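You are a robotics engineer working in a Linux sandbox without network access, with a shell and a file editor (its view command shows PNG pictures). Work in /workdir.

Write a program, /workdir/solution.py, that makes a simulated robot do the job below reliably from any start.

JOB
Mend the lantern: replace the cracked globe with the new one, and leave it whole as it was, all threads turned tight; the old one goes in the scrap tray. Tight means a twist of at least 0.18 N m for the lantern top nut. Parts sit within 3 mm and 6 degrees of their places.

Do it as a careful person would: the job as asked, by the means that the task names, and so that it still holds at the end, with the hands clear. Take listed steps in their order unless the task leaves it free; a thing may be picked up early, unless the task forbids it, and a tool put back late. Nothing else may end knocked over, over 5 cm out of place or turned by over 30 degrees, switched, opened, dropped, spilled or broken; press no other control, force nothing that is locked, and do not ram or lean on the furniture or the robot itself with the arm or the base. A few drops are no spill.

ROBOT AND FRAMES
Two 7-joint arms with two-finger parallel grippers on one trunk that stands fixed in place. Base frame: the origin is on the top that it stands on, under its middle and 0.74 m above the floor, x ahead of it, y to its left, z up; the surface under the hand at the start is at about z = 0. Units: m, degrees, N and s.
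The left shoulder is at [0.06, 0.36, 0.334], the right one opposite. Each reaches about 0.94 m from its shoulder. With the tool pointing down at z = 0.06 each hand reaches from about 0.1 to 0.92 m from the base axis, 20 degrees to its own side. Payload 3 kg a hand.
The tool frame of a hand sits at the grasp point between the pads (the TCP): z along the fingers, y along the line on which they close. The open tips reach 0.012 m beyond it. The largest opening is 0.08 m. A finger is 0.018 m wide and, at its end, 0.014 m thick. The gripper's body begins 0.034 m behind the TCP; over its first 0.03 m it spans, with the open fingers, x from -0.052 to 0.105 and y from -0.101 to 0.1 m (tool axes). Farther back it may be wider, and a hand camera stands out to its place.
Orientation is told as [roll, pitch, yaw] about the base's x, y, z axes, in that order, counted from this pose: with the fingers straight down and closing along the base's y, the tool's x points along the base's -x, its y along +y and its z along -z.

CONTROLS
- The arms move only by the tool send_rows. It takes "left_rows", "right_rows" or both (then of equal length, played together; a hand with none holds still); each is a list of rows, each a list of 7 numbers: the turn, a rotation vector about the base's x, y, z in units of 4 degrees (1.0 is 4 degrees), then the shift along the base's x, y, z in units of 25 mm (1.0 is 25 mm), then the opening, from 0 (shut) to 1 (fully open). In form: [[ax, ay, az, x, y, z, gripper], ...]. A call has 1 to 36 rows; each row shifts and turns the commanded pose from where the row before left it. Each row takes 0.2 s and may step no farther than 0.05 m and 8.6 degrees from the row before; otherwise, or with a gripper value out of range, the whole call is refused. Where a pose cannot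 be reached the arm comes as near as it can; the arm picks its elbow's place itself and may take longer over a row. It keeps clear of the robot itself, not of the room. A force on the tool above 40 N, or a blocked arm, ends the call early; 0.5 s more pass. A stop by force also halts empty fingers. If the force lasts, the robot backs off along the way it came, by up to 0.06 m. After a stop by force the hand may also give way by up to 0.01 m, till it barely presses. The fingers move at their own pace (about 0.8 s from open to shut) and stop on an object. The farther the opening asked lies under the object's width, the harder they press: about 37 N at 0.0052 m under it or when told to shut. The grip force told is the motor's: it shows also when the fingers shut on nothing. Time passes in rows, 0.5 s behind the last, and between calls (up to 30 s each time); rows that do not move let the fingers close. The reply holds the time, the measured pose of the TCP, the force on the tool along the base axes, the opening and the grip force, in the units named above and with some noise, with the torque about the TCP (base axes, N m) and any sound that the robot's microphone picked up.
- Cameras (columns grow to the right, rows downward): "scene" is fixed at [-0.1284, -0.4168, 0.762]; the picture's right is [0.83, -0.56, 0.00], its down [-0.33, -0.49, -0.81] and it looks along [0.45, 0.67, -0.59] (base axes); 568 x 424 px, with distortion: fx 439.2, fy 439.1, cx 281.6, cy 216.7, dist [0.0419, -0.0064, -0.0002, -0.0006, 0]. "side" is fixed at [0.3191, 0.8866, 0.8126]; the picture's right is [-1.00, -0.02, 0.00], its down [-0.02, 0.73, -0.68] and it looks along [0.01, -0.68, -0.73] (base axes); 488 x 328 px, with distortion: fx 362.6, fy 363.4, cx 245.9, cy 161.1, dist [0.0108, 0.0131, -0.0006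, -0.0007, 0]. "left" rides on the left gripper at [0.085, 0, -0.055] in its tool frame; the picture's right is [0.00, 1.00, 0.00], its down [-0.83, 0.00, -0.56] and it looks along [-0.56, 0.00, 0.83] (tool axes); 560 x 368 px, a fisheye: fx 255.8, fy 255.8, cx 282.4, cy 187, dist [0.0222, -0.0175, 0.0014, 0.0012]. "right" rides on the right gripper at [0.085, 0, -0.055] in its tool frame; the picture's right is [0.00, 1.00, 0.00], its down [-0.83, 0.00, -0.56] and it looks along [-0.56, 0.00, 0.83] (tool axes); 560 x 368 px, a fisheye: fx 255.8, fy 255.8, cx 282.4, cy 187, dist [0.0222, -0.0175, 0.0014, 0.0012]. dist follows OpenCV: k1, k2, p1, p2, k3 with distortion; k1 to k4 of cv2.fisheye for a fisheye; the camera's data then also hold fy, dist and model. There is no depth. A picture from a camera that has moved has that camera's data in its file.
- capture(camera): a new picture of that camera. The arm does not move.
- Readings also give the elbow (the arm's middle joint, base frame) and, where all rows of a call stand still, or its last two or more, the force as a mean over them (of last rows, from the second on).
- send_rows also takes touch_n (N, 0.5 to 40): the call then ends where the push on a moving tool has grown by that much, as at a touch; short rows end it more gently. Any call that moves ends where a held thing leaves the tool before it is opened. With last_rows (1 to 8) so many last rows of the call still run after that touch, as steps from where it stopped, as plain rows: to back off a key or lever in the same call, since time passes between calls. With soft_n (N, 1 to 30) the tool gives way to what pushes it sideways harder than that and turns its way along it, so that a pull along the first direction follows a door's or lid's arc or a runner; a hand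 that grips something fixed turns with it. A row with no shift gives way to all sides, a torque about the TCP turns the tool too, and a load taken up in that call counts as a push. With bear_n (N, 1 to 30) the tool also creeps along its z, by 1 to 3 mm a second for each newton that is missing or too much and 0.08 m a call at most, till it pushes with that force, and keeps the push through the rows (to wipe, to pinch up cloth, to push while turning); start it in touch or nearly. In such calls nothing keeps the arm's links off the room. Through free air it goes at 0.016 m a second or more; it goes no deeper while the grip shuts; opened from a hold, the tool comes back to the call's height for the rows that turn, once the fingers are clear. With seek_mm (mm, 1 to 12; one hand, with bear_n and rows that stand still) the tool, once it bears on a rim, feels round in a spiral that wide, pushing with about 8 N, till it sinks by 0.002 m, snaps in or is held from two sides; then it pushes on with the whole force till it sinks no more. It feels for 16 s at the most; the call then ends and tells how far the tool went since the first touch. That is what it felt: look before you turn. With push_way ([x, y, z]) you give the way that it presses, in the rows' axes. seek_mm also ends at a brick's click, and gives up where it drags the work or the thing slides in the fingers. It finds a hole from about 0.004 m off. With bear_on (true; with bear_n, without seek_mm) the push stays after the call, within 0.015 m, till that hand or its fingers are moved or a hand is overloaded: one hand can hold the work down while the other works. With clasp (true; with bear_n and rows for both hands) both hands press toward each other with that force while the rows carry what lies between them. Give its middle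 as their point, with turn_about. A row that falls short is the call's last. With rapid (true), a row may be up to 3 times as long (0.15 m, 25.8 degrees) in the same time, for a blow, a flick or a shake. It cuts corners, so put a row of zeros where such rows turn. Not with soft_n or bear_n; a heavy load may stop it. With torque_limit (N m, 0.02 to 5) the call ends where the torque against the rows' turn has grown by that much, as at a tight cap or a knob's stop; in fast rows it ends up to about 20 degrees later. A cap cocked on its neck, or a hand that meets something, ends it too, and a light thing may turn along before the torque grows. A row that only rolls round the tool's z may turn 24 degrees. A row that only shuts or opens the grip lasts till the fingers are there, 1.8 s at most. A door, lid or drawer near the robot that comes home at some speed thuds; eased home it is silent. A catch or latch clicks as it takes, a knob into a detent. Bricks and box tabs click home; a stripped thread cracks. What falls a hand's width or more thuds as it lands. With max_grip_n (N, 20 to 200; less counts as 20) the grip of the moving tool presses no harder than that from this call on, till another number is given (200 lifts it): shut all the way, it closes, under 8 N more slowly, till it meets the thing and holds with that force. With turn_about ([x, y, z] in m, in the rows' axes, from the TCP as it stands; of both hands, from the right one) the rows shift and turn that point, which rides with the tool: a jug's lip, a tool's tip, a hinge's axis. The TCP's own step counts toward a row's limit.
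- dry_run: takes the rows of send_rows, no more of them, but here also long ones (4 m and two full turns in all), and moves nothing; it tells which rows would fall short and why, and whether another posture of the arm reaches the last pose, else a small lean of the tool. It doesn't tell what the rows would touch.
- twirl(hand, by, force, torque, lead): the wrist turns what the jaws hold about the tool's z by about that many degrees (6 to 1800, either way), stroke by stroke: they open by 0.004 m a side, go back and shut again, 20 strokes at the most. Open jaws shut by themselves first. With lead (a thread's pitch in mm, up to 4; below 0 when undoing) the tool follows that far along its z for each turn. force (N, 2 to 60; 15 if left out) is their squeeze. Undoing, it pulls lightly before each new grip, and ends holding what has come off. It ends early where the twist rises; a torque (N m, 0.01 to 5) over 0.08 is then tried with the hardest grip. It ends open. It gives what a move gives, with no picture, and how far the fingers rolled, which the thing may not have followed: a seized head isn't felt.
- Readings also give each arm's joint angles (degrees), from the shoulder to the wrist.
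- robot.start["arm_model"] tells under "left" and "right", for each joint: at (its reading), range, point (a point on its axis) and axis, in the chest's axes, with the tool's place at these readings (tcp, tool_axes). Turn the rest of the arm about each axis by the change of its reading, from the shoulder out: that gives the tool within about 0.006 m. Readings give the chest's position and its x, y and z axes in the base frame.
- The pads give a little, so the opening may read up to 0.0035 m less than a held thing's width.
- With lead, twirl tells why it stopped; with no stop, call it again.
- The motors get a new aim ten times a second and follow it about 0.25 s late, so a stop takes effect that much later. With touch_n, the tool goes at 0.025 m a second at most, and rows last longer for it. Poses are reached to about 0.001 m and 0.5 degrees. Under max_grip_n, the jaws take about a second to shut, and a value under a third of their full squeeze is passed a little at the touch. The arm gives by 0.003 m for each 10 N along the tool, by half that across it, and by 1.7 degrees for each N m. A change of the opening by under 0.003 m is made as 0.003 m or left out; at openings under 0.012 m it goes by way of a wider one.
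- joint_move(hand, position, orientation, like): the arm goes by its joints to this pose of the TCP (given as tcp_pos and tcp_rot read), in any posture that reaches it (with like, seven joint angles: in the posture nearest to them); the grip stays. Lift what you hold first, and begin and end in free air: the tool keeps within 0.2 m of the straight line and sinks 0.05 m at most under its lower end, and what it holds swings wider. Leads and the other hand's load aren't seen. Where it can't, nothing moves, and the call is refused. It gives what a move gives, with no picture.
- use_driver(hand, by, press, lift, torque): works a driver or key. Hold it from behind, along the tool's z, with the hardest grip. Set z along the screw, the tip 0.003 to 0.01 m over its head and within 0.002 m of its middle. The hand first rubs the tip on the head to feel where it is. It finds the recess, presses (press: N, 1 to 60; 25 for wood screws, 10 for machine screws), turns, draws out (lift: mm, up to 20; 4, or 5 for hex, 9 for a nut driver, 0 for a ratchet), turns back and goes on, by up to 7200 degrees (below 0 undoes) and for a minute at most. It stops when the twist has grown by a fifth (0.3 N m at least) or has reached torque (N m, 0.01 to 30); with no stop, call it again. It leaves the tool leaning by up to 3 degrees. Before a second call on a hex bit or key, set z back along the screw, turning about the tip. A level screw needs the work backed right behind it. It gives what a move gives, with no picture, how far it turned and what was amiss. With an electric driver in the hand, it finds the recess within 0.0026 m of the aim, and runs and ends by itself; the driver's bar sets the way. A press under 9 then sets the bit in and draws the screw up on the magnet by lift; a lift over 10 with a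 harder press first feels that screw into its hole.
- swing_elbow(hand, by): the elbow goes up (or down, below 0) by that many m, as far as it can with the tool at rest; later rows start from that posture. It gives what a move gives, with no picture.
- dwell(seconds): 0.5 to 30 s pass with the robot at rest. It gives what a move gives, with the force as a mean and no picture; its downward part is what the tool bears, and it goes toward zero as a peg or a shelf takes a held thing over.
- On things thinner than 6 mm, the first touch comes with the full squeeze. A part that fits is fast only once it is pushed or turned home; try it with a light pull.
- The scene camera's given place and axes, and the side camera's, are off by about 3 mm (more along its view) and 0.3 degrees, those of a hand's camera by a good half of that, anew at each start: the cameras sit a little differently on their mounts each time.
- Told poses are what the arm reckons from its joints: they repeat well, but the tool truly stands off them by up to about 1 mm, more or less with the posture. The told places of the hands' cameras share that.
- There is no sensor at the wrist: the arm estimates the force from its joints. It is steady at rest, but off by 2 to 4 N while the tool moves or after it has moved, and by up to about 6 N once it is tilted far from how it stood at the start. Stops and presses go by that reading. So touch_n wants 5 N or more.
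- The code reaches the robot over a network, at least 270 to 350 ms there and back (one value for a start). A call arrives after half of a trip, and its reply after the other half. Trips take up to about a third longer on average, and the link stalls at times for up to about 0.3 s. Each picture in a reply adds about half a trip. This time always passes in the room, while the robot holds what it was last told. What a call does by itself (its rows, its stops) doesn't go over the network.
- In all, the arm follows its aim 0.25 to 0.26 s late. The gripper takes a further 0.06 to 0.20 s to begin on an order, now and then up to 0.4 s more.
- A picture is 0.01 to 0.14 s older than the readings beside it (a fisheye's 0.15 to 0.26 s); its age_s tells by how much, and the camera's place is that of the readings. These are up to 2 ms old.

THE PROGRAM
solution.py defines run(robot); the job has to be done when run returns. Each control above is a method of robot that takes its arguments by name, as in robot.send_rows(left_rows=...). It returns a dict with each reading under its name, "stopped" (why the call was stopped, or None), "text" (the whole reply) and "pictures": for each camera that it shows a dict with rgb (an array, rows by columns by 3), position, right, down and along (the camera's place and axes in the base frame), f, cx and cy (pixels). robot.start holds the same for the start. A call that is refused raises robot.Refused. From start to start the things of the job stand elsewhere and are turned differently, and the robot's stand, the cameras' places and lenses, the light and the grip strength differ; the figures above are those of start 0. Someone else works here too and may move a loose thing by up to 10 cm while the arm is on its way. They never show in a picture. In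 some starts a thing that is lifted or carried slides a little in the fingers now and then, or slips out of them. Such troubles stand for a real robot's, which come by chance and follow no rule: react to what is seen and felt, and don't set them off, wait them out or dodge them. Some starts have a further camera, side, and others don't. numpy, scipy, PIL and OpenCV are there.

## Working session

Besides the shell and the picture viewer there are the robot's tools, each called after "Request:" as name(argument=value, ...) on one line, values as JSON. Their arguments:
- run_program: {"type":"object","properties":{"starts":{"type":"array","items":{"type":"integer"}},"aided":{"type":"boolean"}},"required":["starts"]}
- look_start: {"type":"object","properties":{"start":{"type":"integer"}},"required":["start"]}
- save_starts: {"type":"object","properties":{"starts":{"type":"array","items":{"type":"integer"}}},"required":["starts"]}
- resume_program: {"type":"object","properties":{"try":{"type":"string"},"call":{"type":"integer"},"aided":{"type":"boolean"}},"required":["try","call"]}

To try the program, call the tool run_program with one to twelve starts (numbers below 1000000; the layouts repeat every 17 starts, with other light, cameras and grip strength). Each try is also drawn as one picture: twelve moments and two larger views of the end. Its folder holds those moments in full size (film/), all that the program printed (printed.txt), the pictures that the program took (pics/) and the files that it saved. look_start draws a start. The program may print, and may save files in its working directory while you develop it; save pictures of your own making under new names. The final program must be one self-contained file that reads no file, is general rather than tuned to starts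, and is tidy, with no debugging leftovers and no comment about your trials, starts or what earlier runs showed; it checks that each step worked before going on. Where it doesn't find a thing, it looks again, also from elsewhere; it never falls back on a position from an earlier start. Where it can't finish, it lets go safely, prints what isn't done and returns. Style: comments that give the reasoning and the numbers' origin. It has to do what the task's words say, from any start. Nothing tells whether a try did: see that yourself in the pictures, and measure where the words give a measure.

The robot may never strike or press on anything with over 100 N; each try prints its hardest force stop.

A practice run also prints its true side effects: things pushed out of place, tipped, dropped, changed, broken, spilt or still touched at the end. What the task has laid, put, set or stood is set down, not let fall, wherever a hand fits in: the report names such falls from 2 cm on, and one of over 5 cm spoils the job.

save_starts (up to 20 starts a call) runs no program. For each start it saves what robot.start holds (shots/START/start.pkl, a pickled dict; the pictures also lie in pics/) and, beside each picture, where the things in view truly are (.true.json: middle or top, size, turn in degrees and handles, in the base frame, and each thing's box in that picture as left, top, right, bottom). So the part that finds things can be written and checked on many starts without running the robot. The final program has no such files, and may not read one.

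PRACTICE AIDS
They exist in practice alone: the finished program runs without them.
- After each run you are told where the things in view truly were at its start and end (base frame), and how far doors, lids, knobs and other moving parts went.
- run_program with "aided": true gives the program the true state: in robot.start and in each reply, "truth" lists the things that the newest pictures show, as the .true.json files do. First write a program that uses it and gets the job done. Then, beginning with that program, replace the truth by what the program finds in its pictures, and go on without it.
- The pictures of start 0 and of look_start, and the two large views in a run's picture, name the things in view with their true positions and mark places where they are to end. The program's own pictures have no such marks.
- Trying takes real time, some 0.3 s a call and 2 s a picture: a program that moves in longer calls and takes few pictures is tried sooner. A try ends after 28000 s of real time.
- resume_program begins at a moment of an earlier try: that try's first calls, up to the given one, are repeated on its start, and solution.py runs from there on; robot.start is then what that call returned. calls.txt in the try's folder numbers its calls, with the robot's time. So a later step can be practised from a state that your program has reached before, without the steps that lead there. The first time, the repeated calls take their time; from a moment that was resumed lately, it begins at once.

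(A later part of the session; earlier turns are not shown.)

```bash
cd /workdir; cat src/e_bench.py src/f_sight.py
```

```text
class Bench:
    """What stands where, and how the working arm gets about without touching it."""

    def __init__(self, robot):
        readings = dict(robot.start)
        self.robot = robot
        self.arm, self.other = Arm(robot, readings, "left"), Arm(robot, readings, "right")
        self.room = Room()
        self.things = {}      # name: Body, of everything that is not in the hand
        self.stack = []       # the names of the parts on the lantern, bottom to top
        self.askew = False    # the top one is not surely in its seat, and must come off again
        self.missing = None   # the name of a thing that is not where it was
        self.held = None      # the name of the part in the hand
        self.in_hand = None   # its Body in the tool's frame
        self.held_width = 0.0
        self.chosen = []      # the poses that the present step has chosen
        self.shunned = []     # those of steps that went wrong
        self.awkward = []     # places on the table that have proved too cramped
        self.wrong_arm = False   # the working arm has found no way, and is to hand over

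    @property
    def load(self):
        return self.in_hand.carried_to(*self.arm.pose)

    def bodies(self, *but):
        return [body for name, body in self.things.items() if name not in but]

    def clearance(self, poses, joints, opening, ignore=()):
        """The least gap that the hand, its load and the forearm keep to anything else."""
        hand = hand_spheres(opening)
        if self.held:
            hull = self.in_hand.hull()
            hand = np.vstack([hand, np.column_stack([hull, np.zeros(len(hull))])])
        spheres = np.vstack([np.column_stack([place + hand[:, :3] @ axes.T, hand[:, 3]]) for place, axes in poses]
                            + [self.arm.link_spheres(angles) for angles in joints])
        middles, radii = spheres[:, :3], spheres[:, 3]
        others = self.other.link_spheres(self.other.joints, whole=True)
        gaps = [self.room.gap(middles),
                # The robot itself keeps its arms some 20 mm apart.
                (np.linalg.norm(middles[:, None] - others[:, :3], axis=-1) - others[:, 3] - 0.02).min(1),
                np.where(radii > 12.5 * MM, middles[:, 2], 1.0)]   # only the fingers may go down to the table
        gaps += [body.gap(middles) for body in self.bodies(*ignore)]
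        return (np.min(gaps, 0) - radii).min()

    def rate(self, pose, rise, opening, ignore=()):
        """How well the hand can come straight down to a pose from `rise` above it, from 0 to 2:
        by the room left in the joints (full marks at 25 degrees) and round the hand (at 40 mm).
        Below 0 if it will not do."""
        poses = [(pose[0] + share * rise * UP, pose[1]) for share in (0, 0.4, 1)]
        joints, margin = [None], 25.0
        for place, axes in poses:
            angles, room = self.arm.inverse(place, axes, joints[-1])
            joints.append(angles)
            margin = min(margin, room)
            if margin < 4:
                return -1.0
        gap = self.clearance(poses, joints[1:], opening, ignore)
        return margin / 25 + min(gap / 0.04, 1) if gap > 3 * MM else -1.0

    def routes(self, place, axes):
        """Ways to a pose, each as (up, across, down): across at the lowest height that keeps 20 mm
        from everything. Later ones go by a handy midway point, or lean their ups and downs
        away from the other arm, whose shoulder overhangs its foot."""
        arm = self.arm
        start, start_axes = arm.aim
        midway = arm.shoulder + 0.45 * unit((start + place - 2 * arm.shoulder) * [1, 1, 0])
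        midway_axes = turn(np.radians(arm.bearing(midway) + arm.mid_twist + 90 - heading_of(axes[:, 1])) * UP) @ axes

        def over(point, height, lean):
            away = (point - self.other.shoulder) * [1, 1, 0]
            return point + (height - point[2]) * (UP + lean * unit(away) * (np.linalg.norm(away) < 0.35))

        def gap(way):
            return self.clearance(way, [arm.inverse(*pose)[0] for pose in way[::3]], arm.opening)

        for lean, detour in [(0, False), (0.4, False), (0, True), (0.4, True), (1, False), (1, True)]:
            for height in np.arange(max(start[2], place[2]), 0.52, 0.025):
                ends = [(over(start, height, lean), start_axes), (over(place, height, lean), axes)]
                across = arm.way([ends[0], *[(np.r_[midway[:2], height], midway_axes)] * detour, ends[1]])
                if gap(across) > 0.02:
                    up, down = arm.way([arm.aim, ends[0]]), arm.way([ends[1], (place, axes)])
                    # Next to a thing there is little room to begin with; it only must not get less.
                    if all(gap(leg) > min(gap(end) - MM, 5 * MM) for leg, end in ((up, up[:1]), (down, down[-1:]))):
                        yield up, across, down
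                    break

    def go(self, place, axes, onward=None):
        """Go to a pose through free air, and make sure that the arm can go on from there to the
        place `onward`. Gives False, with the hand somewhere in free air, if it cannot.

        The elbow drifts on a long way, so the way is tried out and gone piece by piece."""
        arm = self.arm
        for up, across, down in self.routes(place, axes):
            pieces = [up] + [across[first:first + 19] for first in range(0, len(across) - 1, 18)] + [down]
            if not arm.can_follow(up + pieces[1][1:]):
                continue
            for piece in pieces:
                if piece is not up:
                    arm.raise_elbow()
                way = [arm.aim] + piece[1:]
                beyond = arm.way([way[-1], (onward, axes)])[1:] if piece is down and onward is not None else []
                moves = np.abs(np.array(arm.rows(way))[:, :6]).max() > 0.03
                if (moves or beyond) and piece is not up and not arm.can_follow(way + beyond):
                    return False
                if moves:
                    close = piece is down and self.clearance(way, [], arm.opening) < 0.02
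                    self.check(arm.send(arm.rows(way), **({"touch_n": 12} if close else {})))
            return True
        return False

    def hover(self, poses, rise, opening, ignore=()):
        """Bring the hand to `rise` above the best of these poses, and give that pose. Less
        turning counts as a little better, and each mishap in a like pose as clearly worse."""
        arm = self.arm

        def drawbacks(place, axes):
            mishaps = sum(np.linalg.norm(place - a) < 0.03 and np.linalg.norm(turn_between(axes, r)) < 0.45
                          for a, r in self.shunned)
            return abs(arm.twist(place, axes) - arm.twist(*arm.aim)) / 900 + 0.6 * mishaps

        worths = [self.rate(pose, rise, opening, ignore) for pose in poses]
        ranked = sorted((drawbacks(*poses[i]) - worth, i) for i, worth in enumerate(worths) if worth > 0)
        for _, i in ranked[:6]:
            place, axes = poses[i]
            self.chosen.append(poses[i])
            if self.go(place + rise * UP, axes, onward=place):
                return place, axes
        raise NoWay(f"the {arm.side} hand finds no clear way to {np.round(poses[0][0], 2)}")

    def check(self, stopped, touch=False):
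        """After a move: the load must still be held, and only an expected touch may have stopped it."""
        if self.held and ("left the tool" in (stopped or "") or self.arm.opening < self.held_width - 5 * MM):
            name, self.held = self.held, None
            self.things[name] = Body(PARTS[name].shape, self.load.middle * [1, 1, 0])
            self.missing = name
            raise Unfinished(f"the {name} slipped out of the fingers")
        if stopped and not (touch and "force" in stopped):
            raise Unfinished(f"the hand was stopped: {stopped}")

    def move(self, place=None, axes=None, **options):
        self.check(self.arm.move(place, axes, **options))

    def rise(self, height, step=0.01):
        self.move(self.arm.aim[0] + height * UP, step=step)

    def free_spots(self, radius, near):
        """Bare places on the table for a thing of this radius, the handiest first."""
        spots = Plan(near, 0.5, 0.02).points(0.0).reshape(-1, 3)
        low, high = (np.min([self.room.gap(points)] + [body.gap(points) for body in self.bodies()], 0)
                     for points in (spots + 8 * MM * UP, spots + 0.12 * UP))
        reach, apart = (np.linalg.norm((spots - arm.shoulder)[:, :2], axis=1) for arm in (self.arm, self.other))
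        # The open fingers want some 60 mm beside the thing, the palm and camera 160 mm round it, and a
        # slanted wrist 380 mm from the other arm; an arm is at ease 0.42 to 0.62 m from its shoulder.
        lacks = [0.06 + radius - low, 0.16 - high, 0.38 - apart, abs(reach - 0.52) - 0.1]
        lacks += [abs(apart - 0.52) - 0.1] * self.wrong_arm
        lacks += [0.1 - np.linalg.norm((spots - place)[:, :2], axis=1) for place in self.awkward]
        cost = np.linalg.norm(spots - near, axis=1) + 4 * np.maximum(lacks, 0).sum(0)
        cost[low < radius + 0.025] = np.inf
        for _ in range(12):
            if np.isfinite(cost.min()):
                spot = spots[cost.argmin()]
                cost[np.linalg.norm(spots - spot, axis=1) < 0.05] = np.inf
                yield spot

    def station(self, bearing, distance, height=0.38):
        """A pose high over the table with the camera looking down: so far from the shoulder, in
        a direction counted from straight ahead towards the other arm."""
        heading = self.arm.sense * bearing
        return self.arm.shoulder * [1, 1, 0] + distance * level(heading) + height * UP, tool_axes(heading, 27)

    def untwist(self):
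        """The shoulder may turn over as the elbow drifts, after which the elbow cannot be raised
        fully. High over the table the arm can go back to its usual posture."""
        if abs(self.arm.joints[2]) > np.pi / 2 and self.go(*self.station(0, 0.45, 0.45)):
            self.arm.change_posture(self.arm.inverse(*self.arm.pose)[0])

    def change_arms(self):
        """Put the working arm away and take the other. Stretched up and back to its own side,
        an arm takes the least room from the other one."""
        self.go(*self.station(-15, 0.42, 0.42))
        if self.arm.tcp[2] < 0.35 or not any(self.arm.change_posture(np.radians([back, 20, 0, 30, 0, 130, 0]))
                                             for back in (-120, -90, -60)):
            raise NoWay(f"the {self.arm.side} arm cannot make way")
        self.arm, self.other = self.other, self.arm
        if self.arm.tcp[2] > 0.55 and not self.arm.change_posture(self.arm.inverse(*self.station(0, 0.45, 0.45))[0]):
            raise NoWay(f"the {self.arm.side} arm cannot come back")
RESTING = [0.01, 0.01, 0.6 * MM, 0, 0, 0]   # a fit's slack for a thing on its support; z for the arm's own error
ROLLING = [0.01, 0.01, 0.6 * MM, 0, 0, 0.25]   # for a tube on its side, which may also point anywhere
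ON_ROD = [0.3 * MM, 0.3 * MM, 4 * MM, 0, 0, 0]   # for a part whose hole runs up and down the rod
AROUND = [0 * UP] + [5 * MM * level(heading) for heading in (0, 90, 180, 270)]

# What each thing looks like from above, as (cue, height, inner and outer radius, weight).
LOOKS = {
    "base": [("teal", 0.04, 0.04, 0.055, 1.0), ("teal", 0.03, 0.07, 0.08, -0.5)],
    "nut": [("yellow", 0.012, 0, 0.011, 1.0), ("yellow", 0.012, 0.025, 0.035, -1.0)],
    "hood": [("teal", 0.006, 0.008, 0.04, 1.0), ("teal", 0.006, 0.05, 0.06, -1.0)],
    "ring": [("grey", 0.021, 0.005, 0.02, 1.0), ("grey", 0.012, 0.04, 0.05, -1.0)],
    "old globe": [("soot", 0.035, 0, 0.026, 1.0), ("soot", 0.035, 0.06, 0.07, -1.0)],
    "new globe": [("line", 0.07, 0.0255, 0.028, 1.0), ("line", 0.07, 0, 0.021, -0.7),
                  ("line", 0.07, 0.033, 0.04, -0.5)],
    "lying globe": [("glass", 0.028, 0, 0.026, 1.0), ("glass", 0.028, 0.05, 0.06, -1.0)],
}
# Where to look from, as (bearing, distance): the first four cover the middle of the table.
STATIONS = [(30, 0.51), (50, 0.4), (62, 0.6), (47, 0.67), (0, 0.4), (0, 0.65), (28, 0.76), (-30, 0.45), (80, 0.42)]
# Close looks at the lantern, as (height, twist, slant); the first, high one shows what stands round it.
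ROUND_LANTERN = [(0.29, 0, 0), (0.245, -115, 0), (0.25, -45, 35), (0.24, -25, 0), (0.24, 65, 0), (0.24, 135, 0),
                 (0.25, 95, 30)]


class Lookout(Bench):
    """Finding things, and keeping track of them."""

    def __init__(self, robot):
        super().__init__(robot)
        self.overview = []   # the first pictures of the whole table

    def look(self):
        view = self.arm.look()
        self.room.carve(view)
        return view

    def in_the_way(self, *but):
        return self.bodies(*but) + ([self.load] if self.held else [])

    @property
    def lantern(self):
        return self.things["base"].foot

    def lantern_parts(self):
        """What a fit of the lantern goes by: not the nut, whose height varies, nor a globe, which has play."""
        return ["base"] + [name for name in self.stack if name in ("ring", "hood")]

    def shift_lantern(self, foot):
        shift = foot - self.lantern
        for name in ["base", *self.stack]:
            self.things[name] = self.things[name].shifted(shift)

    def seat_of(self, name):
        return self.lantern + PARTS[name].seat * UP

    def seated(self, name):
        return resting(name, self.seat_of(name))

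    def in_tray(self, place):
        """Whether a place is over the tray's floor, however the tray is turned."""
        return "tray" in self.things and np.linalg.norm((place - self.things["tray"].foot)[:2]) < 0.06

    def survey(self):
        """Look the table over with both hands' cameras, and find the lantern and the tray."""
        for picture in self.robot.start["pictures"].values():
            if picture.get("model") != "fisheye":
                self.room.carve(View(picture))
        self.go(*self.station(-15, 0.42, 0.42))
        views = [self.look()]
        self.change_arms()
        self.stack = ["old globe", *MENDED[1:]]
        self.things["base"] = Body(BASE, 0 * UP)
        self.things.update({name: self.seated(name) for name in self.stack})
        self.find("base", views)
        self.find("tray", views)
        self.overview = views

    def tour(self, poses):
        """Pictures from those of these poses that the hand can get to."""
        for pose in poses:
            if self.rate(pose, 0, self.arm.opening) > 0 and self.go(*pose):
                yield self.look()

    def look_round(self, place):
        """Pictures of a place from four sides, from just above the tallest thing."""
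        over = np.r_[place[:2], Room.TALLEST + 0.025]
        headings = self.arm.bearing(over) + self.arm.mid_twist + np.array([-135, -45, 45, 135])
        return self.tour([(over - 0.08 * level(heading), tool_axes(heading)) for heading in headings])

    def find(self, name, views):
        """Find a thing anywhere, in the last five of these pictures; station after station adds one."""
        stations = self.tour([self.station(*station) for station in STATIONS])
        while len(views) < 5 or not self.spot(name, views[-5:], Plan(), afar=True):
            views.append(next(stations, None))
            if views[-1] is None:
                raise Hopeless(f"the {name} is nowhere to be seen")
        self.room.forget(self.things[name].middle, self.things[name].shape.radius + 0.02)

    def search(self):
        """Find the missing thing: near where it last was, or else anywhere on the table."""
        last = self.things[self.missing].middle
        views = list(self.look_round(last))
        if not (views and self.spot(self.missing, views, Plan(last, 0.2))):
            self.find(self.missing, [])
        self.missing = None

    def slid(self, name, views, bodies):
        """These guesses at a part, each slid onto the edges near it; the likeliest first."""
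        scans = [scan(views, body, self.in_the_way(name)) for body in bodies]
        return [body for _, body in sorted(scans, key=lambda one: -one[0])]

    def guesses(self, name, views, plan):
        """Where and how a thing may be, as (bodies, slack) to fit. Its colours place it well on the
        bare table, but up to 20 mm off if it is see-through or stands next to something."""
        def places(look):
            return [place + TRAY_FLOOR * self.in_tray(place) * UP
                    for _, place in plan.peaks(plan.score(views, LOOKS[look]), 0.3)]

        if name == "base":
            parts = [self.things[part] for part in self.lantern_parts()]
            return [([body.shifted(place - self.lantern) for body in parts], RESTING) for place in places(name)]
        upright = [resting(name, place) for place in places(name)]
        guesses = [([body], RESTING) for body in upright + self.slid(name, views, upright)[:2]]
        if "globe" in name:
            lying = [resting(name, place, heading) for heading in range(0, 180, 12)
                     for place in places("lying globe" if name == "new globe" else name)[:3]]
            guesses += [([body], ROLLING) for body in self.slid(name, views, lying)[:4]]
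        if all(PARTS[part].seat < PARTS[name].seat for part in self.stack if part != name):
            dropped_on = self.seated(name).shifted(THREAD_LENGTH * UP * (name == "nut"))
            guesses.append(([dropped_on], RESTING if "globe" in name else ON_ROD))
        return guesses

    def spot(self, name, views, plan, afar=False):
        """Look for a thing on a part of the table; gives whether it was found. Clutter reaches
        a weight of about 1.5 at most, so what shows only faintly from afar gets a closer look."""
        if name == "tray":
            middle = find_tray(views)
            if middle is not None:
                self.things[name] = Body(TRAY, middle)
            return middle is not None
        others = self.in_the_way(name, *(["base", *self.stack] if name == "base" else []))
        fits = [fit(views, bodies, slack, others=others, reaches=(12, 8, 4, 2.5, 2))
                for bodies, slack in self.guesses(name, views, plan)]
        if name != "base":   # on the rod, a part cannot lie under its seat
            fits = [one for one in fits if not 0.04 < one.body.foot[2] < PARTS[name].seat - 2.5 * MM]
        found = max(fits, key=lambda one: (min(one.weight, 2), one.share), default=None)
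        if found and afar and 0.8 < found.weight < 3:
            return self.spot(name, views + list(self.look_round(found.body.middle)), Plan(found.body.middle, 0.1))
        if found is None or found.weight < 2:
            return False
        if name == "base":
            self.shift_lantern(found.body.foot)
        else:
            dropped_on = bool(found.body.middle[2] > 0.08)
            self.askew = dropped_on or (self.askew and name not in self.stack)   # it may have caught on an edge
            self.things[name] = found.body
            self.stack = [part for part in self.stack if part != name] + [name] * dropped_on
        return True

    def lose(self, name):
        self.missing = name
        raise Unfinished(f"the {name} is not where it was")

    def sight_lantern(self, view):
        names = self.lantern_parts()
        found = best_fit([view], [self.things[name].shifted(-self.lantern[2] * UP) for name in names], RESTING, AROUND,
                         others=self.in_the_way(*names), reaches=(12, 6, 3, 2))
        if not found.sure():
            self.lose("base")
        self.shift_lantern(found.body.foot)

    def sight(self, name, view, slack=RESTING):
        """Fit a part anew, near where it should be. Streaks in a lying globe's glass would catch
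        a wide search for edges, so there the outline is first slid into place as a whole."""
        body, shifts, reaches = self.things[name], np.array(AROUND), (12, 6, 3, 2)
        if body.lying:
            turned = [resting(name, body.sole, heading_of(body.axis) + degrees) for degrees in range(-6, 7, 3)]
            body, slack, shifts, reaches = self.slid(name, [view], turned)[0], ROLLING, 0.4 * shifts, reaches[1:]
        found = best_fit([view], [body], slack, shifts, others=self.in_the_way(name), reaches=reaches)
        if not found.sure():
            self.lose(name)
        self.things[name] = found.body
        return found.body

    def calibrate(self):
        """Find how the working hand's camera truly sits. Seen from all sides and at a slant, the
        lantern only stands in one and the same place if the camera's error is allowed for."""
        arm = self.arm
        middle = arm.bearing(self.lantern) + arm.mid_twist
        views = list(self.tour([(self.lantern + height * UP, tool_axes(middle + twist, slant))
                                for height, twist, slant in ROUND_LANTERN]))
        if len(views) < 3:
            raise NoWay("the hand cannot get round the lantern")
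        names = self.lantern_parts()
        found = fit(views, [self.things[name] for name in names], RESTING, others=self.in_the_way(*names),
                    reaches=(12, 8, 4, 2.5, 2, 2), mount=arm.mount)
        if not found.sure():
            arm.mount.error = np.zeros(6)
            self.lose("base")
        arm.mount.known = True
        self.shift_lantern(found.body.foot)
```

```bash
cd /workdir; cat src/g_hands.py src/h_nut.py
```

```text
# Where to try next when a part comes down on an edge, in mm forward and sideways from the hand:
# once more as it is, then on a grid as fine as a hole's lead-in (some 1.3 mm). One camera judges
# sideways twice as well as along its view, so the grid is longer that way.
PECKS = [(0, 0), (0, 0), (1.3, 0), (-1.3, 0), (0, 1.3), (0, -1.3), (2.6, 0), (-2.6, 0),
         (1.6, 1.5), (-1.6, -1.5), (1.6, -1.5), (-1.6, 1.5), (3.9, 0), (-3.9, 0), (0, 2.7), (0, -2.7)]
# Where a load may have slid to between the pads, in mm forward and up; they cover 24 mm of a globe.
SLIDES = [(0, -down) for down in range(0, 25, 3)] + [(4, 0), (-4, 0), (4, -4), (-4, -4)]


class Handler(Lookout):
    """Taking parts up and setting them down."""

    def __init__(self, robot):
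        super().__init__(robot)
        self.fumbled = False   # the load must be set down and taken anew
        self.misfit = None     # the name of a part that did not go into its seat

    @property
    def slant(self):
        """The hand's slant at which its load stands upright; a tube held by its ends lies at any."""
        x, y, z = self.in_hand.axis
        return 0.0 if y > 0.7 else np.degrees(np.arctan2(x, -z))

    @property
    def level_axes(self):
        """Forward, along the jaws' line of closing, and up."""
        across = self.arm.axes[:, 1]
        return np.column_stack([np.cross(across, UP), across, UP])

    def clear_of_rod(self, height):
        """How far something at this height on the lantern must rise to be well over the rod."""
        return max(ROD_TOP + 0.022 - height, 0.03)

    def grips(self, name, slants):
        """Poses for the hand round a standing part, from all sides. At any slant the fingertips'
        lowest corner (12 mm beyond the TCP, 9 mm beside it) is as high as in the proper grip."""
        def dip(slant):
            return (12 * np.cos(np.radians(slant)) + 9 * abs(np.sin(np.radians(slant)))) * MM

        place = self.things[name].sole + (PARTS[name].grip - dip(PARTS[name].slant)) * UP
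        return [(place + dip(slant) * UP, tool_axes(heading, slant))
                for slant in slants for heading in self.arm.headings(place)]

    def proper_grips(self, name):
        """A lying globe is taken near either end with the hand leaning over that end. A quarter turn
        then stands it up, and at 48 degrees the hand has as much room over the table before as after."""
        body = self.things[name]
        if not body.lying:
            return self.grips(name, [PARTS[name].slant])
        return [(body.middle + (PARTS[name].grip - body.shape.height / 2) * way, tool_axes(heading_of(way), 48))
                for way in (body.axis, -body.axis)]

    def other_grips(self, name):
        """Grips that need less room. A lying globe is then taken by the rims of its two ends."""
        body = self.things[name]
        if not body.lying:
            return self.grips(name, {-25, -12, 0, 15, 30, 45} - {PARTS[name].slant})
        turns = [tool_axes(heading_of(body.axis) + side, slant) for side in (-90, 90) for slant in (0, 25, 45)]
        return [(body.middle - 26 * MM * axes[:, 2], axes) for axes in turns]

    def width_across(self, name, axes):
        """A part's width between jaws with these axes."""
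        body = self.things[name]
        return body.shape.height if abs(body.axis @ axes[:, 1]) > 0.7 else PARTS[name].width

    def look_over(self, name, grips):
        """Open over a part and see where exactly it is; gives the TCP's place for the grip."""
        arm, on_lantern = self.arm, name in self.stack
        arm.asked = min(PARTS[name].width + 0.026, 0.08)
        rise = max(0.05, on_lantern * self.clear_of_rod(grips[0][0][2] - 0.012))
        place, axes = self.hover(grips, rise, arm.asked, ["base", *self.stack] if on_lantern else [name])
        expected, view = self.things[name], self.look()
        if on_lantern:
            self.sight_on_lantern(name, view)
        else:
            self.sight(name, view)
        body, spin = self.things[name], np.eye(3)
        if body.lying:
            spin = turn(np.radians(heading_of(body.axis) - heading_of(expected.axis)) * UP)
            self.move(axes=spin @ axes)
        return body.middle + spin @ (place - expected.middle)

    def sight_on_lantern(self, name, view):
        """Fit the lantern and its top part; gives how high that stands over its seat. The new
        globe's rim does not show against the pale gallery, but the gallery holds it within 3 mm."""
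        self.sight_lantern(view)
        if name != "new globe":
            self.sight(name, view, RESTING if name == "old globe" else ON_ROD)
        return self.things[name].foot[2] - self.seat_of(name)[2]

    def close_on(self, name, place, force=None):
        """Come straight down round a part and close. The pads give, so a right grip reads up to
        3.5 mm under the part's width."""
        self.move(np.r_[place[:2], self.arm.aim[0][2]])
        self.move(place, step=5 * MM, touch_n=8)
        self.arm.grip(0, force or PARTS[name].force)
        if abs(self.arm.opening - self.width_across(name, self.arm.axes) + MM) > 3 * MM:
            raise Unfinished(f"the fingers missed the {name}")

    def take_up(self, name):
        """Note how the gripped part sits in the hand, and lift it clear."""
        arm, on_lantern = self.arm, name in self.stack
        body = self.things.pop(name).seen_from(*arm.pose)
        self.stack = [part for part in self.stack if part != name]
        self.askew, self.fumbled = self.askew and not on_lantern, False
        # The jaws have centred it and squared it to their line of closing. A tube's top is the end at the palm.
        by_ends = abs(body.axis[1]) > 0.7
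        axis = np.eye(3)[1] if by_ends else -np.sign(body.axis[2]) * unit(body.axis * [1, 0, 1])
        self.in_hand = Body(body.shape, body.middle * [1, 0, 1] - body.shape.height / 2 * axis, axis)
        self.held, self.held_width = name, arm.opening
        self.sight_load(self.look(), [2 * MM, MM, MM], SLIDES[:1])
        self.rise(self.clear_of_rod(self.load.foot[2]) if on_lantern else 0.03, step=6 * MM)

    def sight_load(self, view, slack=(3 * MM, MM, 3 * MM), slides=SLIDES):
        """Fit the load anew; it may have slid to any side between the pads."""
        axes = self.level_axes
        found = best_fit([view], [self.load], [*slack, 0, 0, 0], [axes @ [x, 0, z] * MM for x, z in slides],
                         frame=axes, others=self.bodies(), reaches=(8, 4, 2.5, 2))
        if found.sure():
            self.in_hand = found.body.seen_from(*self.arm.pose)

    def landing(self, foot, axes):
        """Where the TCP is when the load rests on a place."""
        return foot - self.in_hand.carried_to(0 * UP, axes).sole

    def bring(self, foot, rise, ignore=()):
        """Hold the load as it is to rest, `rise` over a place for it, and look at both."""
        landings = [tool_axes(heading, self.slant) for heading in self.arm.headings(foot)]
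        self.hover([(self.landing(foot, axes), axes) for axes in landings], rise, self.arm.opening, ignore)
        view = self.look()
        self.sight_load(view)
        return view

    def lower(self, foot):
        """Bring the load over a place and down until it touches; gives how high over the place that was."""
        arm = self.arm
        place = self.landing(foot, arm.aim[1])
        self.move(np.r_[place[:2], arm.aim[0][2]])
        self.check(arm.move(place - 5 * MM * UP, step=2 * MM, touch_n=6), touch=True)
        return self.load.sole[2] - foot[2]

    def let_go(self, height, rise=0.05):
        """Open, leaving the load on a support of this height, and rise from it."""
        name, body = self.held, self.load
        self.arm.grip(self.held_width + 0.025)
        self.held = None
        self.things[name] = resting(name, np.r_[body.sole[:2], height], heading_of(body.axis) if body.lying else None)
        self.rise(rise)

    def set_down(self, foot):
        """Stand the load on the level place under it. A touch that comes too early is tried again,
        since the force's reading wavers. If it comes twice at the same height, the load has slid
        down between the pads; if that is more than they cover, something is in the way."""
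        name, before = self.held, np.inf
        for _ in range(4):
            height = self.lower(foot)
            if height < 8 * MM or before - MM < height < 25 * MM:
                break
            before = height
        else:
            self.awkward.append(foot)
            raise Unfinished(f"the {name} met something on its way down")
        self.let_go(foot[2], 0.05 if self.slant > -20 else 0.12)   # a low camera has to get over the rim to see it
        self.sight(name, self.look())

    def put_aside(self):
        for spot in self.free_spots(self.in_hand.shape.radius, self.lantern):
            try:
                self.bring(spot, 0.03)
            except NoWay:
                continue
            return self.set_down(spot)
        raise NoWay(f"there is no room for the {self.held}")

    def scrap(self):
        """Stand the old globe in the middle of the tray, if the tray's floor still shows all round it."""
        middle = self.things["tray"].foot + TRAY_FLOOR * UP
        view = self.bring(middle, 0.05, ["tray"])
        floor = middle + 0.04 * np.array([level(heading) for heading in range(0, 360, 10)])
        floor = floor[view.visible(floor, [Body(SOLID_GLOBE, self.load.foot, self.load.axis)])]
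        if len(floor) and sample(colours(view)["yellow"], view.project(floor)).mean() < 0.7:
            self.lose("tray")
        self.set_down(middle)

    def seat(self):
        """Put the load on the lantern. It is let go only where it has sunk to its seat's height:
        on an edge it would stand at least 4 mm higher."""
        name = self.held
        loose = THREAD_LENGTH * (name == "nut")
        rise = self.clear_of_rod(self.seat_of(name)[2] + loose)
        self.sight_lantern(self.bring(self.seat_of(name) + loose * UP, rise, ["base", *self.stack]))
        foot = self.seat_of(name) + loose * UP
        for peck in PECKS:
            if abs(self.lower(foot + self.level_axes[:, :2] @ peck * MM)) < 2.2 * MM:
                break
            self.rise(4 * MM)
            self.sight_load(self.look())
        else:
            # If a fresh grip has not helped either, the fault lies with the part underneath.
            self.askew = self.misfit == name and bool(self.stack)
            self.misfit, self.fumbled = name, True
            raise Unfinished(f"the {name} does not go into its seat")
        self.stack.append(name)
        self.misfit, self.askew = None, True
        self.let_go(foot[2], max(0.05, self.clear_of_rod(self.arm.tcp[2] - 0.012)))
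        self.things[name] = self.seated(name).shifted(loose * UP)
        if abs(self.sight_on_lantern(name, self.look()) - loose) > 3 * MM:
            raise Unfinished(f"the {name} sits askew")
        self.things[name], self.askew = self.seated(name).shifted(loose * UP), False
PITCH = MM
TIGHT = 0.18          # N m, as the task asks
PRESS = 20            # N; the lantern is so light that without a press it would turn with the nut
TURNING_GRIP = 18.5 * MM   # the TCP over the nut's foot: the pads may slide 5 mm before they meet the hood


class NutRunner(Handler):
    """Undoing and tightening the nut, in strokes of the wrist that press the lantern onto the table."""

    def __init__(self, robot):
        super().__init__(robot)
        self.tight = False

    def sweep(self):
        """The ends of the widest range of headings in which the hand is free to turn the nut."""
        place, headings = self.seat_of("nut") + PARTS["nut"].grip * UP, self.arm.headings(self.lantern)
        free = [self.rate((place, tool_axes(heading)), 0.04, 0.04, ["base", *self.stack]) > 0 for heading in headings]
        labels, count = ndimage.label(free)
        widest = max((headings[labels == label] for label in range(1, count + 1)), key=len, default=[])
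        if len(widest) < 7:
            raise NoWay("the hand has no room to turn the nut")
        return widest[0], widest[-1]

    def sight_nut(self, heading):
        """Look at the nut from just over it; gives how far it stands over its seat, to about 1 mm."""
        self.arm.asked = 0.042
        self.untwist()
        if not self.go(self.seat_of("nut") + 0.06 * UP, tool_axes(heading)):
            raise NoWay("the hand cannot get over the nut")
        return self.sight_on_lantern("nut", self.look())

    def grip_nut(self, height, force):
        """Close on the rod's axis, with the TCP so high over the nut's foot."""
        self.close_on("nut", np.r_[self.lantern[:2], self.things["nut"].foot[2] + height], force)

    def release_nut(self):
        self.check(self.arm.bear(0))
        self.arm.grip(0.042)
        self.rise(0.04)

    def stroke(self, degrees):
        self.check(self.arm.bear(PRESS) or self.arm.bear(PRESS, degrees, PITCH * degrees / 360))

    def ease(self, degrees, force):
        """Turn by a few degrees under the press. Where the nut resists, the pads slip round it and
        so slide down, which takes the press away; then the grip is first taken anew."""
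        arm = self.arm
        if arm.tcp[2] < self.things["nut"].foot[2] + TURNING_GRIP - 2.5 * MM:
            self.check(arm.bear(0))
            arm.grip(0.032)
            self.grip_nut(TURNING_GRIP, force)
            self.check(arm.bear(PRESS))
        self.check(arm.bear(PRESS, degrees))

    def break_loose(self):
        """The pads may slip by 30 degrees before they bite, and the thread binds over 30 more."""
        self.grip_nut(TURNING_GRIP, 200)
        self.check(self.arm.bear(PRESS))
        for _ in range(12):
            self.ease(7, 200)
        self.release_nut()

    def nut_is_free(self):
        """Lift the nut a little and see whether the lantern stays behind; if not, set both back."""
        lift, names = 6 * MM, self.lantern_parts()
        self.rise(lift, step=2 * MM)
        found = best_fit([self.look()], [self.things[name] for name in names], ON_ROD, [0 * UP, lift * UP],
                         others=self.bodies(*names), reaches=(6, 3, 2))
        if found.sure(0.45) and found.body.foot[2] - self.lantern[2] < lift / 2:
            return True
        self.rise(-lift, step=2 * MM)
        self.release_nut()
        return False

    def take_nut_off(self):
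        """Undo what is left of the thread and a turn more; after that, half a turn at a
        time. More would be no better: a nut that is turned on and on over the thread's end binds."""
        first, last = self.sweep()
        self.tight = False
        left = THREAD_LENGTH - max(self.sight_nut(first), 0)
        if left > THREAD_LENGTH - 2 * MM:
            self.break_loose()
            self.sight_nut(first)
        for degrees in (360 * (left / PITCH + 1) if left > MM else 0, 180, 180, 180):
            strokes = int(np.ceil(degrees / (last - first)))
            for _ in range(strokes):
                self.grip_nut(TURNING_GRIP, 200)
                self.stroke(degrees / strokes)
                self.release_nut()
                self.sight_nut(first)
            self.grip_nut(PARTS["nut"].grip, 200)
            if self.nut_is_free():
                self.things["nut"] = Body(NUT, self.arm.tcp - PARTS["nut"].grip * UP)
                return self.take_up("nut")
            self.sight_nut(first)
        raise Unfinished("the nut does not come off")

    def turn_home(self, degrees, force):
        """Turn the nut on in small steps; gives the twist that it stood at its stop, or None.

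        Each reading errs by some 0.08 N m, so one alone proves nothing. The stop is met when readings
        in a row exceed the asked twist by 0.2 N m in all; with a free nut they come to 0.08 at most."""
        self.check(self.arm.bear(PRESS))
        twists = []
        for _ in range(int(degrees / 7)):
            self.ease(-7, force)
            twists.append(self.arm.torque)
            excess = sum(twists) - TIGHT * len(twists)
            if excess > 0.2:
                return np.mean(twists)
            if excess < 0:
                twists = []
        return None

    def tighten(self):
        """Run the nut down, in long strokes while it is over 2 mm from its seat, until two strokes
        in a row have met its stop. The squeeze is kept to 32 N, so that at the stop the pads slip
        before the lantern does; only if nine turns have not done, the hardest one is used."""
        (first, last), stops = self.sweep(), []
        for turns in np.arange(0, 12, (last - first) / 360):
            height, force = self.sight_nut(last), 32 if turns < 9 else 200
            if len(stops) == 2:
                break
            self.grip_nut(TURNING_GRIP, force)
            if height > 2 * MM and not stops:
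                self.stroke(first - last)
            else:
                twist = self.turn_home(last - first, force)
                stops = stops + [twist] if twist else []
            self.release_nut()
        self.tight = len(stops) == 2 and height < 2.5 * MM
        if not self.tight:
            self.askew = True
            raise Unfinished("the nut does not run down to its seat")
        print(f"The nut is tight: it stood a twist of {stops[0]:.2f} and then of {stops[1]:.2f} N m.")
```

```bash
cd /workdir; cat src/i_job.py; cat dev/full.py dev/proxy.py dev/trace.py
```

```text
class Job(NutRunner):
    """The job as a list of what must be true, of which the first that is not gets seen to.
    So after a slip, or when a thing was moved, the work goes on from how things then stand."""

    def __init__(self, robot):
        super().__init__(robot)
        self.inspected = False
        self.trouble = None      # what went wrong in the last step
        self.troubles = []       # all that went wrong so far, in words
        self.changes = 0

    @property
    def scrapped(self):
        return "old globe" in self.things and self.in_tray(self.things["old globe"].middle)

    @property
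    def sound(self):
        """Whether all that is on the lantern may stay there."""
        return self.stack == MENDED[:len(self.stack)] and not self.askew

    def next_step(self):
        if self.trouble:
            return self.back_off
        if not self.overview:
            return self.survey
        if self.missing:
            return self.search
        if self.wrong_arm:
            return self.put_aside if self.held else self.change_arms
        if not self.arm.mount.known:
            return self.calibrate
        if "new globe" not in (*self.things, self.held):
            return self.find_new_globe
        if self.held == "old globe":
            return self.scrap if self.slant > -20 else self.put_aside   # any lower, the camera would meet the rim
        if self.held:
            due = self.sound and self.scrapped and self.held == MENDED[len(self.stack)]
            well_held = abs(self.slant - PARTS[self.held].slant) < 8 and not self.fumbled
            return self.seat if due and well_held else self.put_aside
        if self.stack[-1:] == ["nut"] and not self.sound:
            return self.take_nut_off
        if not (self.sound and self.scrapped and self.stack == MENDED):
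            return self.pick
        if not self.tight:
            return self.tighten
        return None if self.inspected else self.inspect

    def find_new_globe(self):
        """Its faint outline takes a calibrated camera; nothing is undone before it is found."""
        self.find("new globe", self.overview)

    def change_arms(self):
        self.changes += 1
        if self.changes > 6:
            raise Hopeless("neither arm finds a way")
        super().change_arms()
        self.wrong_arm = False

    def reach_for(self, name):
        """Open over a part, and give the place for the grip. Space that no picture has covered counts
        as solid, so a look round may make room. If there is still none for the proper grip, any
        other will do to bring the part into the open."""
        try:
            return self.look_over(name, self.proper_grips(name))
        except NoWay:
            list(self.look_round(self.things[name].middle))
        try:
            return self.look_over(name, self.proper_grips(name))
        except NoWay:
            if name in self.stack:
                raise
            self.awkward.append(self.things[name].middle)
        return self.look_over(name, self.other_grips(name))

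    def pick(self):
        """Take the next part: off the lantern, for the tray, or for the lantern."""
        name = self.stack[-1] if not self.sound else MENDED[len(self.stack)] if self.scrapped else "old globe"
        self.untwist()
        self.close_on(name, self.reach_for(name))
        self.take_up(name)

    def back_off(self):
        """After a mishap: let go of anything that is not the load, and get clear of the rod."""
        arm, trouble, self.trouble = self.arm, self.trouble, None
        self.wrong_arm = self.wrong_arm or isinstance(trouble, NoWay)
        if arm.tcp[2] < 0.3:
            if not self.held:
                arm.bear(0)
                arm.grip(arm.opening + 0.016)
            lowest = min(arm.tcp[2] - 0.012, self.load.sole[2] if self.held else 1.0)
            self.rise(self.clear_of_rod(lowest) if np.linalg.norm((arm.tcp - self.lantern)[:2]) < 0.06 else 0.03)

    def inspect(self):
        """A last look at the old globe in the tray, and at the lantern from clear above."""
        self.look_over("old globe", self.grips("old globe", [0, 25, 45]))
        over = self.lantern + (ROD_TOP + 0.1) * UP
        self.hover([(over, tool_axes(heading)) for heading in self.arm.headings(over)], 0, self.arm.opening)
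        self.sight_lantern(self.look())
        self.inspected = True

    def work(self):
        """A run without a mishap takes 20 steps; a mishap adds up to 6."""
        for _ in range(90):
            step = self.next_step()
            if step is None:
                return
            self.chosen = []
            try:
                step()
            except Unfinished as trouble:
                if self.troubles.count(str(trouble)) == 4:
                    raise Hopeless(f"again and again {trouble}") from trouble
                print(f"Trying again: {trouble}.")
                self.troubles.append(str(trouble))
                self.trouble = trouble
                self.shunned += self.chosen
        raise Hopeless("too much went wrong")

    def give_up(self, reason):
        """Set any load down, on a free place or else straight below, and say what is left to do."""
        for step in (self.back_off, self.put_aside, self.set_down_here):
            try:
                if self.held or step == self.back_off:
                    step()
            except Unfinished as trouble:
                print(f"While stopping: {trouble}.")
        left = [f"the {name} is not on the lantern" for name in MENDED if name not in self.stack]
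        left += ["the old globe is not in the tray"] * (not self.scrapped) + ["the nut is not tight"] * (not self.tight)
        print(f"Not done, as {reason}: {'; '.join(left) or 'the last check is missing'}.")

    def set_down_here(self):
        self.lower(self.load.sole * [1, 1, 0])
        self.let_go(self.load.sole[2], 0.1)


def run(robot):
    job = Job(robot)
    try:
        job.work()
        print("Done: the lantern is whole with the new globe, and the old globe is in the tray.")
    except Hopeless as reason:
        job.give_up(reason)
_run=run
_next=Job.next_step
def _ns(s):
    st=_next(s); r=_R[0]
    r.log('STEP',getattr(st,'__name__',None),s.arm.side,'held',s.held,'stack',s.stack,'trouble',repr(s.trouble),{n:np.round(b.foot*1e3,1).tolist() for n,b in s.things.items()})
    return st
Job.next_step=_ns
_lower=Job.lower
def _lw(s,foot):
    h=_lower(s,foot); _R[0].log('LOWER',s.held,'%.1f'%(h*1e3),'in_hand',s.in_hand.foot*1e3); return h
Job.lower=_lw
_sn=Job.sight_nut
def _snn(s,h):
    x=_sn(s,h); T=_R[0].truth
    _R[0].log('NUT %.2f'%(x*1e3),*(['true %.1f'%(T['lantern top nut']['centre'][2]*1e3-193.5),'yaw nut %d hood %d base %d'%(T['lantern top nut']['yaw'],T['lantern hood']['yaw'],T['gas lantern base']['yaw']),T['gas lantern base']['centre'][:2]] if 'lantern top nut' in T and 'gas lantern base' in T else [])); return x
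Job.sight_nut=_snn
def run(robot):
    traced(robot,_run)
# ---- development only: records calls, pictures and truth ----
import pickle as _pk, time as _time
class Proxy:
    def __init__(s,r):
        s._r=r; s.start=r.start; s.Refused=r.Refused; s.truth={}; s.n=0; s.last=dict(r.start); s.f=open('log.txt','w'); s.tag=''; s._note(r.start); s.fresh={}
    def _note(s,rep):
        s.last.update({k:v for k,v in rep.items() if k.startswith(('left_','right_')) or k=='t'})
        s.fresh={th['name']:th for th in (rep.get('truth') or []) if 'centre' in th}
        s.truth.update(s.fresh)
    def log(s,*a): print(*a,file=s.f,flush=True)
    def __getattr__(s,name):
        def f(**k):
            s.n+=1
            try: rep=getattr(s._r,name)(**k)
            except Exception as e: s.log(s.n,name,'EXC',repr(e)); raise
            s._note(rep); l=s.last
            h=k.get('hand') or k.get('camera') or ('left' if 'left_rows' in k else 'right')
            opts={a:b for a,b in k.items() if not a.endswith('_rows') and a not in('hand','like','position','orientation')}
            extra=' | '.join(x for x in rep['text'].split('\n') if not x.startswith(('left_','right_','chest','t:')) and 'joints allow' not in x and 'stops so far' not in x)
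            if name=='capture':
                _pk.dump(dict(pic=rep['pictures'][h],state={a:b for a,b in l.items() if a not in('pictures','arm_model','truth')},truth=dict(s.truth),fresh=s.fresh),open(f'v{s.n:04d}.pkl','wb'))
                s.log(s.n,'capture',h,{n.split()[-1] if 'globe' not in n else n[:3]:(*[round(x*1e3) for x in t['centre']],int(t['yaw']),t['tilt']) for n,t in s.fresh.items() if n not in('leaflet','potted parsley')})
            elif name=='dry_run': s.log(s.n,'dry',extra[:200])
            else: s.log(s.n,f"t{l['t']}",name,h[0],len(k.get(h+'_rows',[])),opts or '',l[h+'_tcp_pos'],l[h+'_tcp_rot'],'F',l[h+'_force'],'Mz',l[h+'_moment'][2],'w',l[h+'_grip_width'],l[h+'_grip_force'],'q',[round(x) for x in l[h+'_joint angles']],extra[:260])
            return rep
        return f
np.set_printoptions(precision=2,suppress=True,linewidth=200)
_fit=fit; _R=[None]
def fit(views,bodies,slack,*a,**k):
    f=_fit(views,bodies,slack,*a,**k); nm={id(v):n for n,v in globals().items() if isinstance(v,Shape)}
    if _R[0]: _R[0].log('   fit',[nm.get(id(b.shape)) for b in bodies],'dof',int(np.count_nonzero(slack)),'share %.2f'%f.share,f.count,'at',f.body.foot*1e3,'d',(f.body.foot-bodies[0].foot)*1e3,'tilt',np.degrees(f.body.axis[:2]),'sd',f.spread[:3]*1e3)
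    if _R[0]: _F.append(dict(views=[getattr(v,'n',None) for v in views],shapes=[nm.get(id(b.shape)) for b in f.bodies],poses=[(b.foot,b.axis) for b in f.bodies],slack=list(slack),share=f.share,mount=views[0].mount.error.copy(),others=[(nm.get(id(b.shape)),b.foot,b.axis) for b in k.get('others',())]))
    return f
_F=[]
_look=Arm.look
def _lk(s):
    v=_look(s); v.n=_R[0].n; return v
Arm.look=_lk
import traceback as _tb
def traced(robot,body):
    r=Proxy(robot); _R[0]=r
    try: body(r)
    except Exception as e: r.log(_tb.format_exc()); print('EXC',repr(e)[:300])
    _pk.dump(_F,open('fits.pkl','wb'))
```

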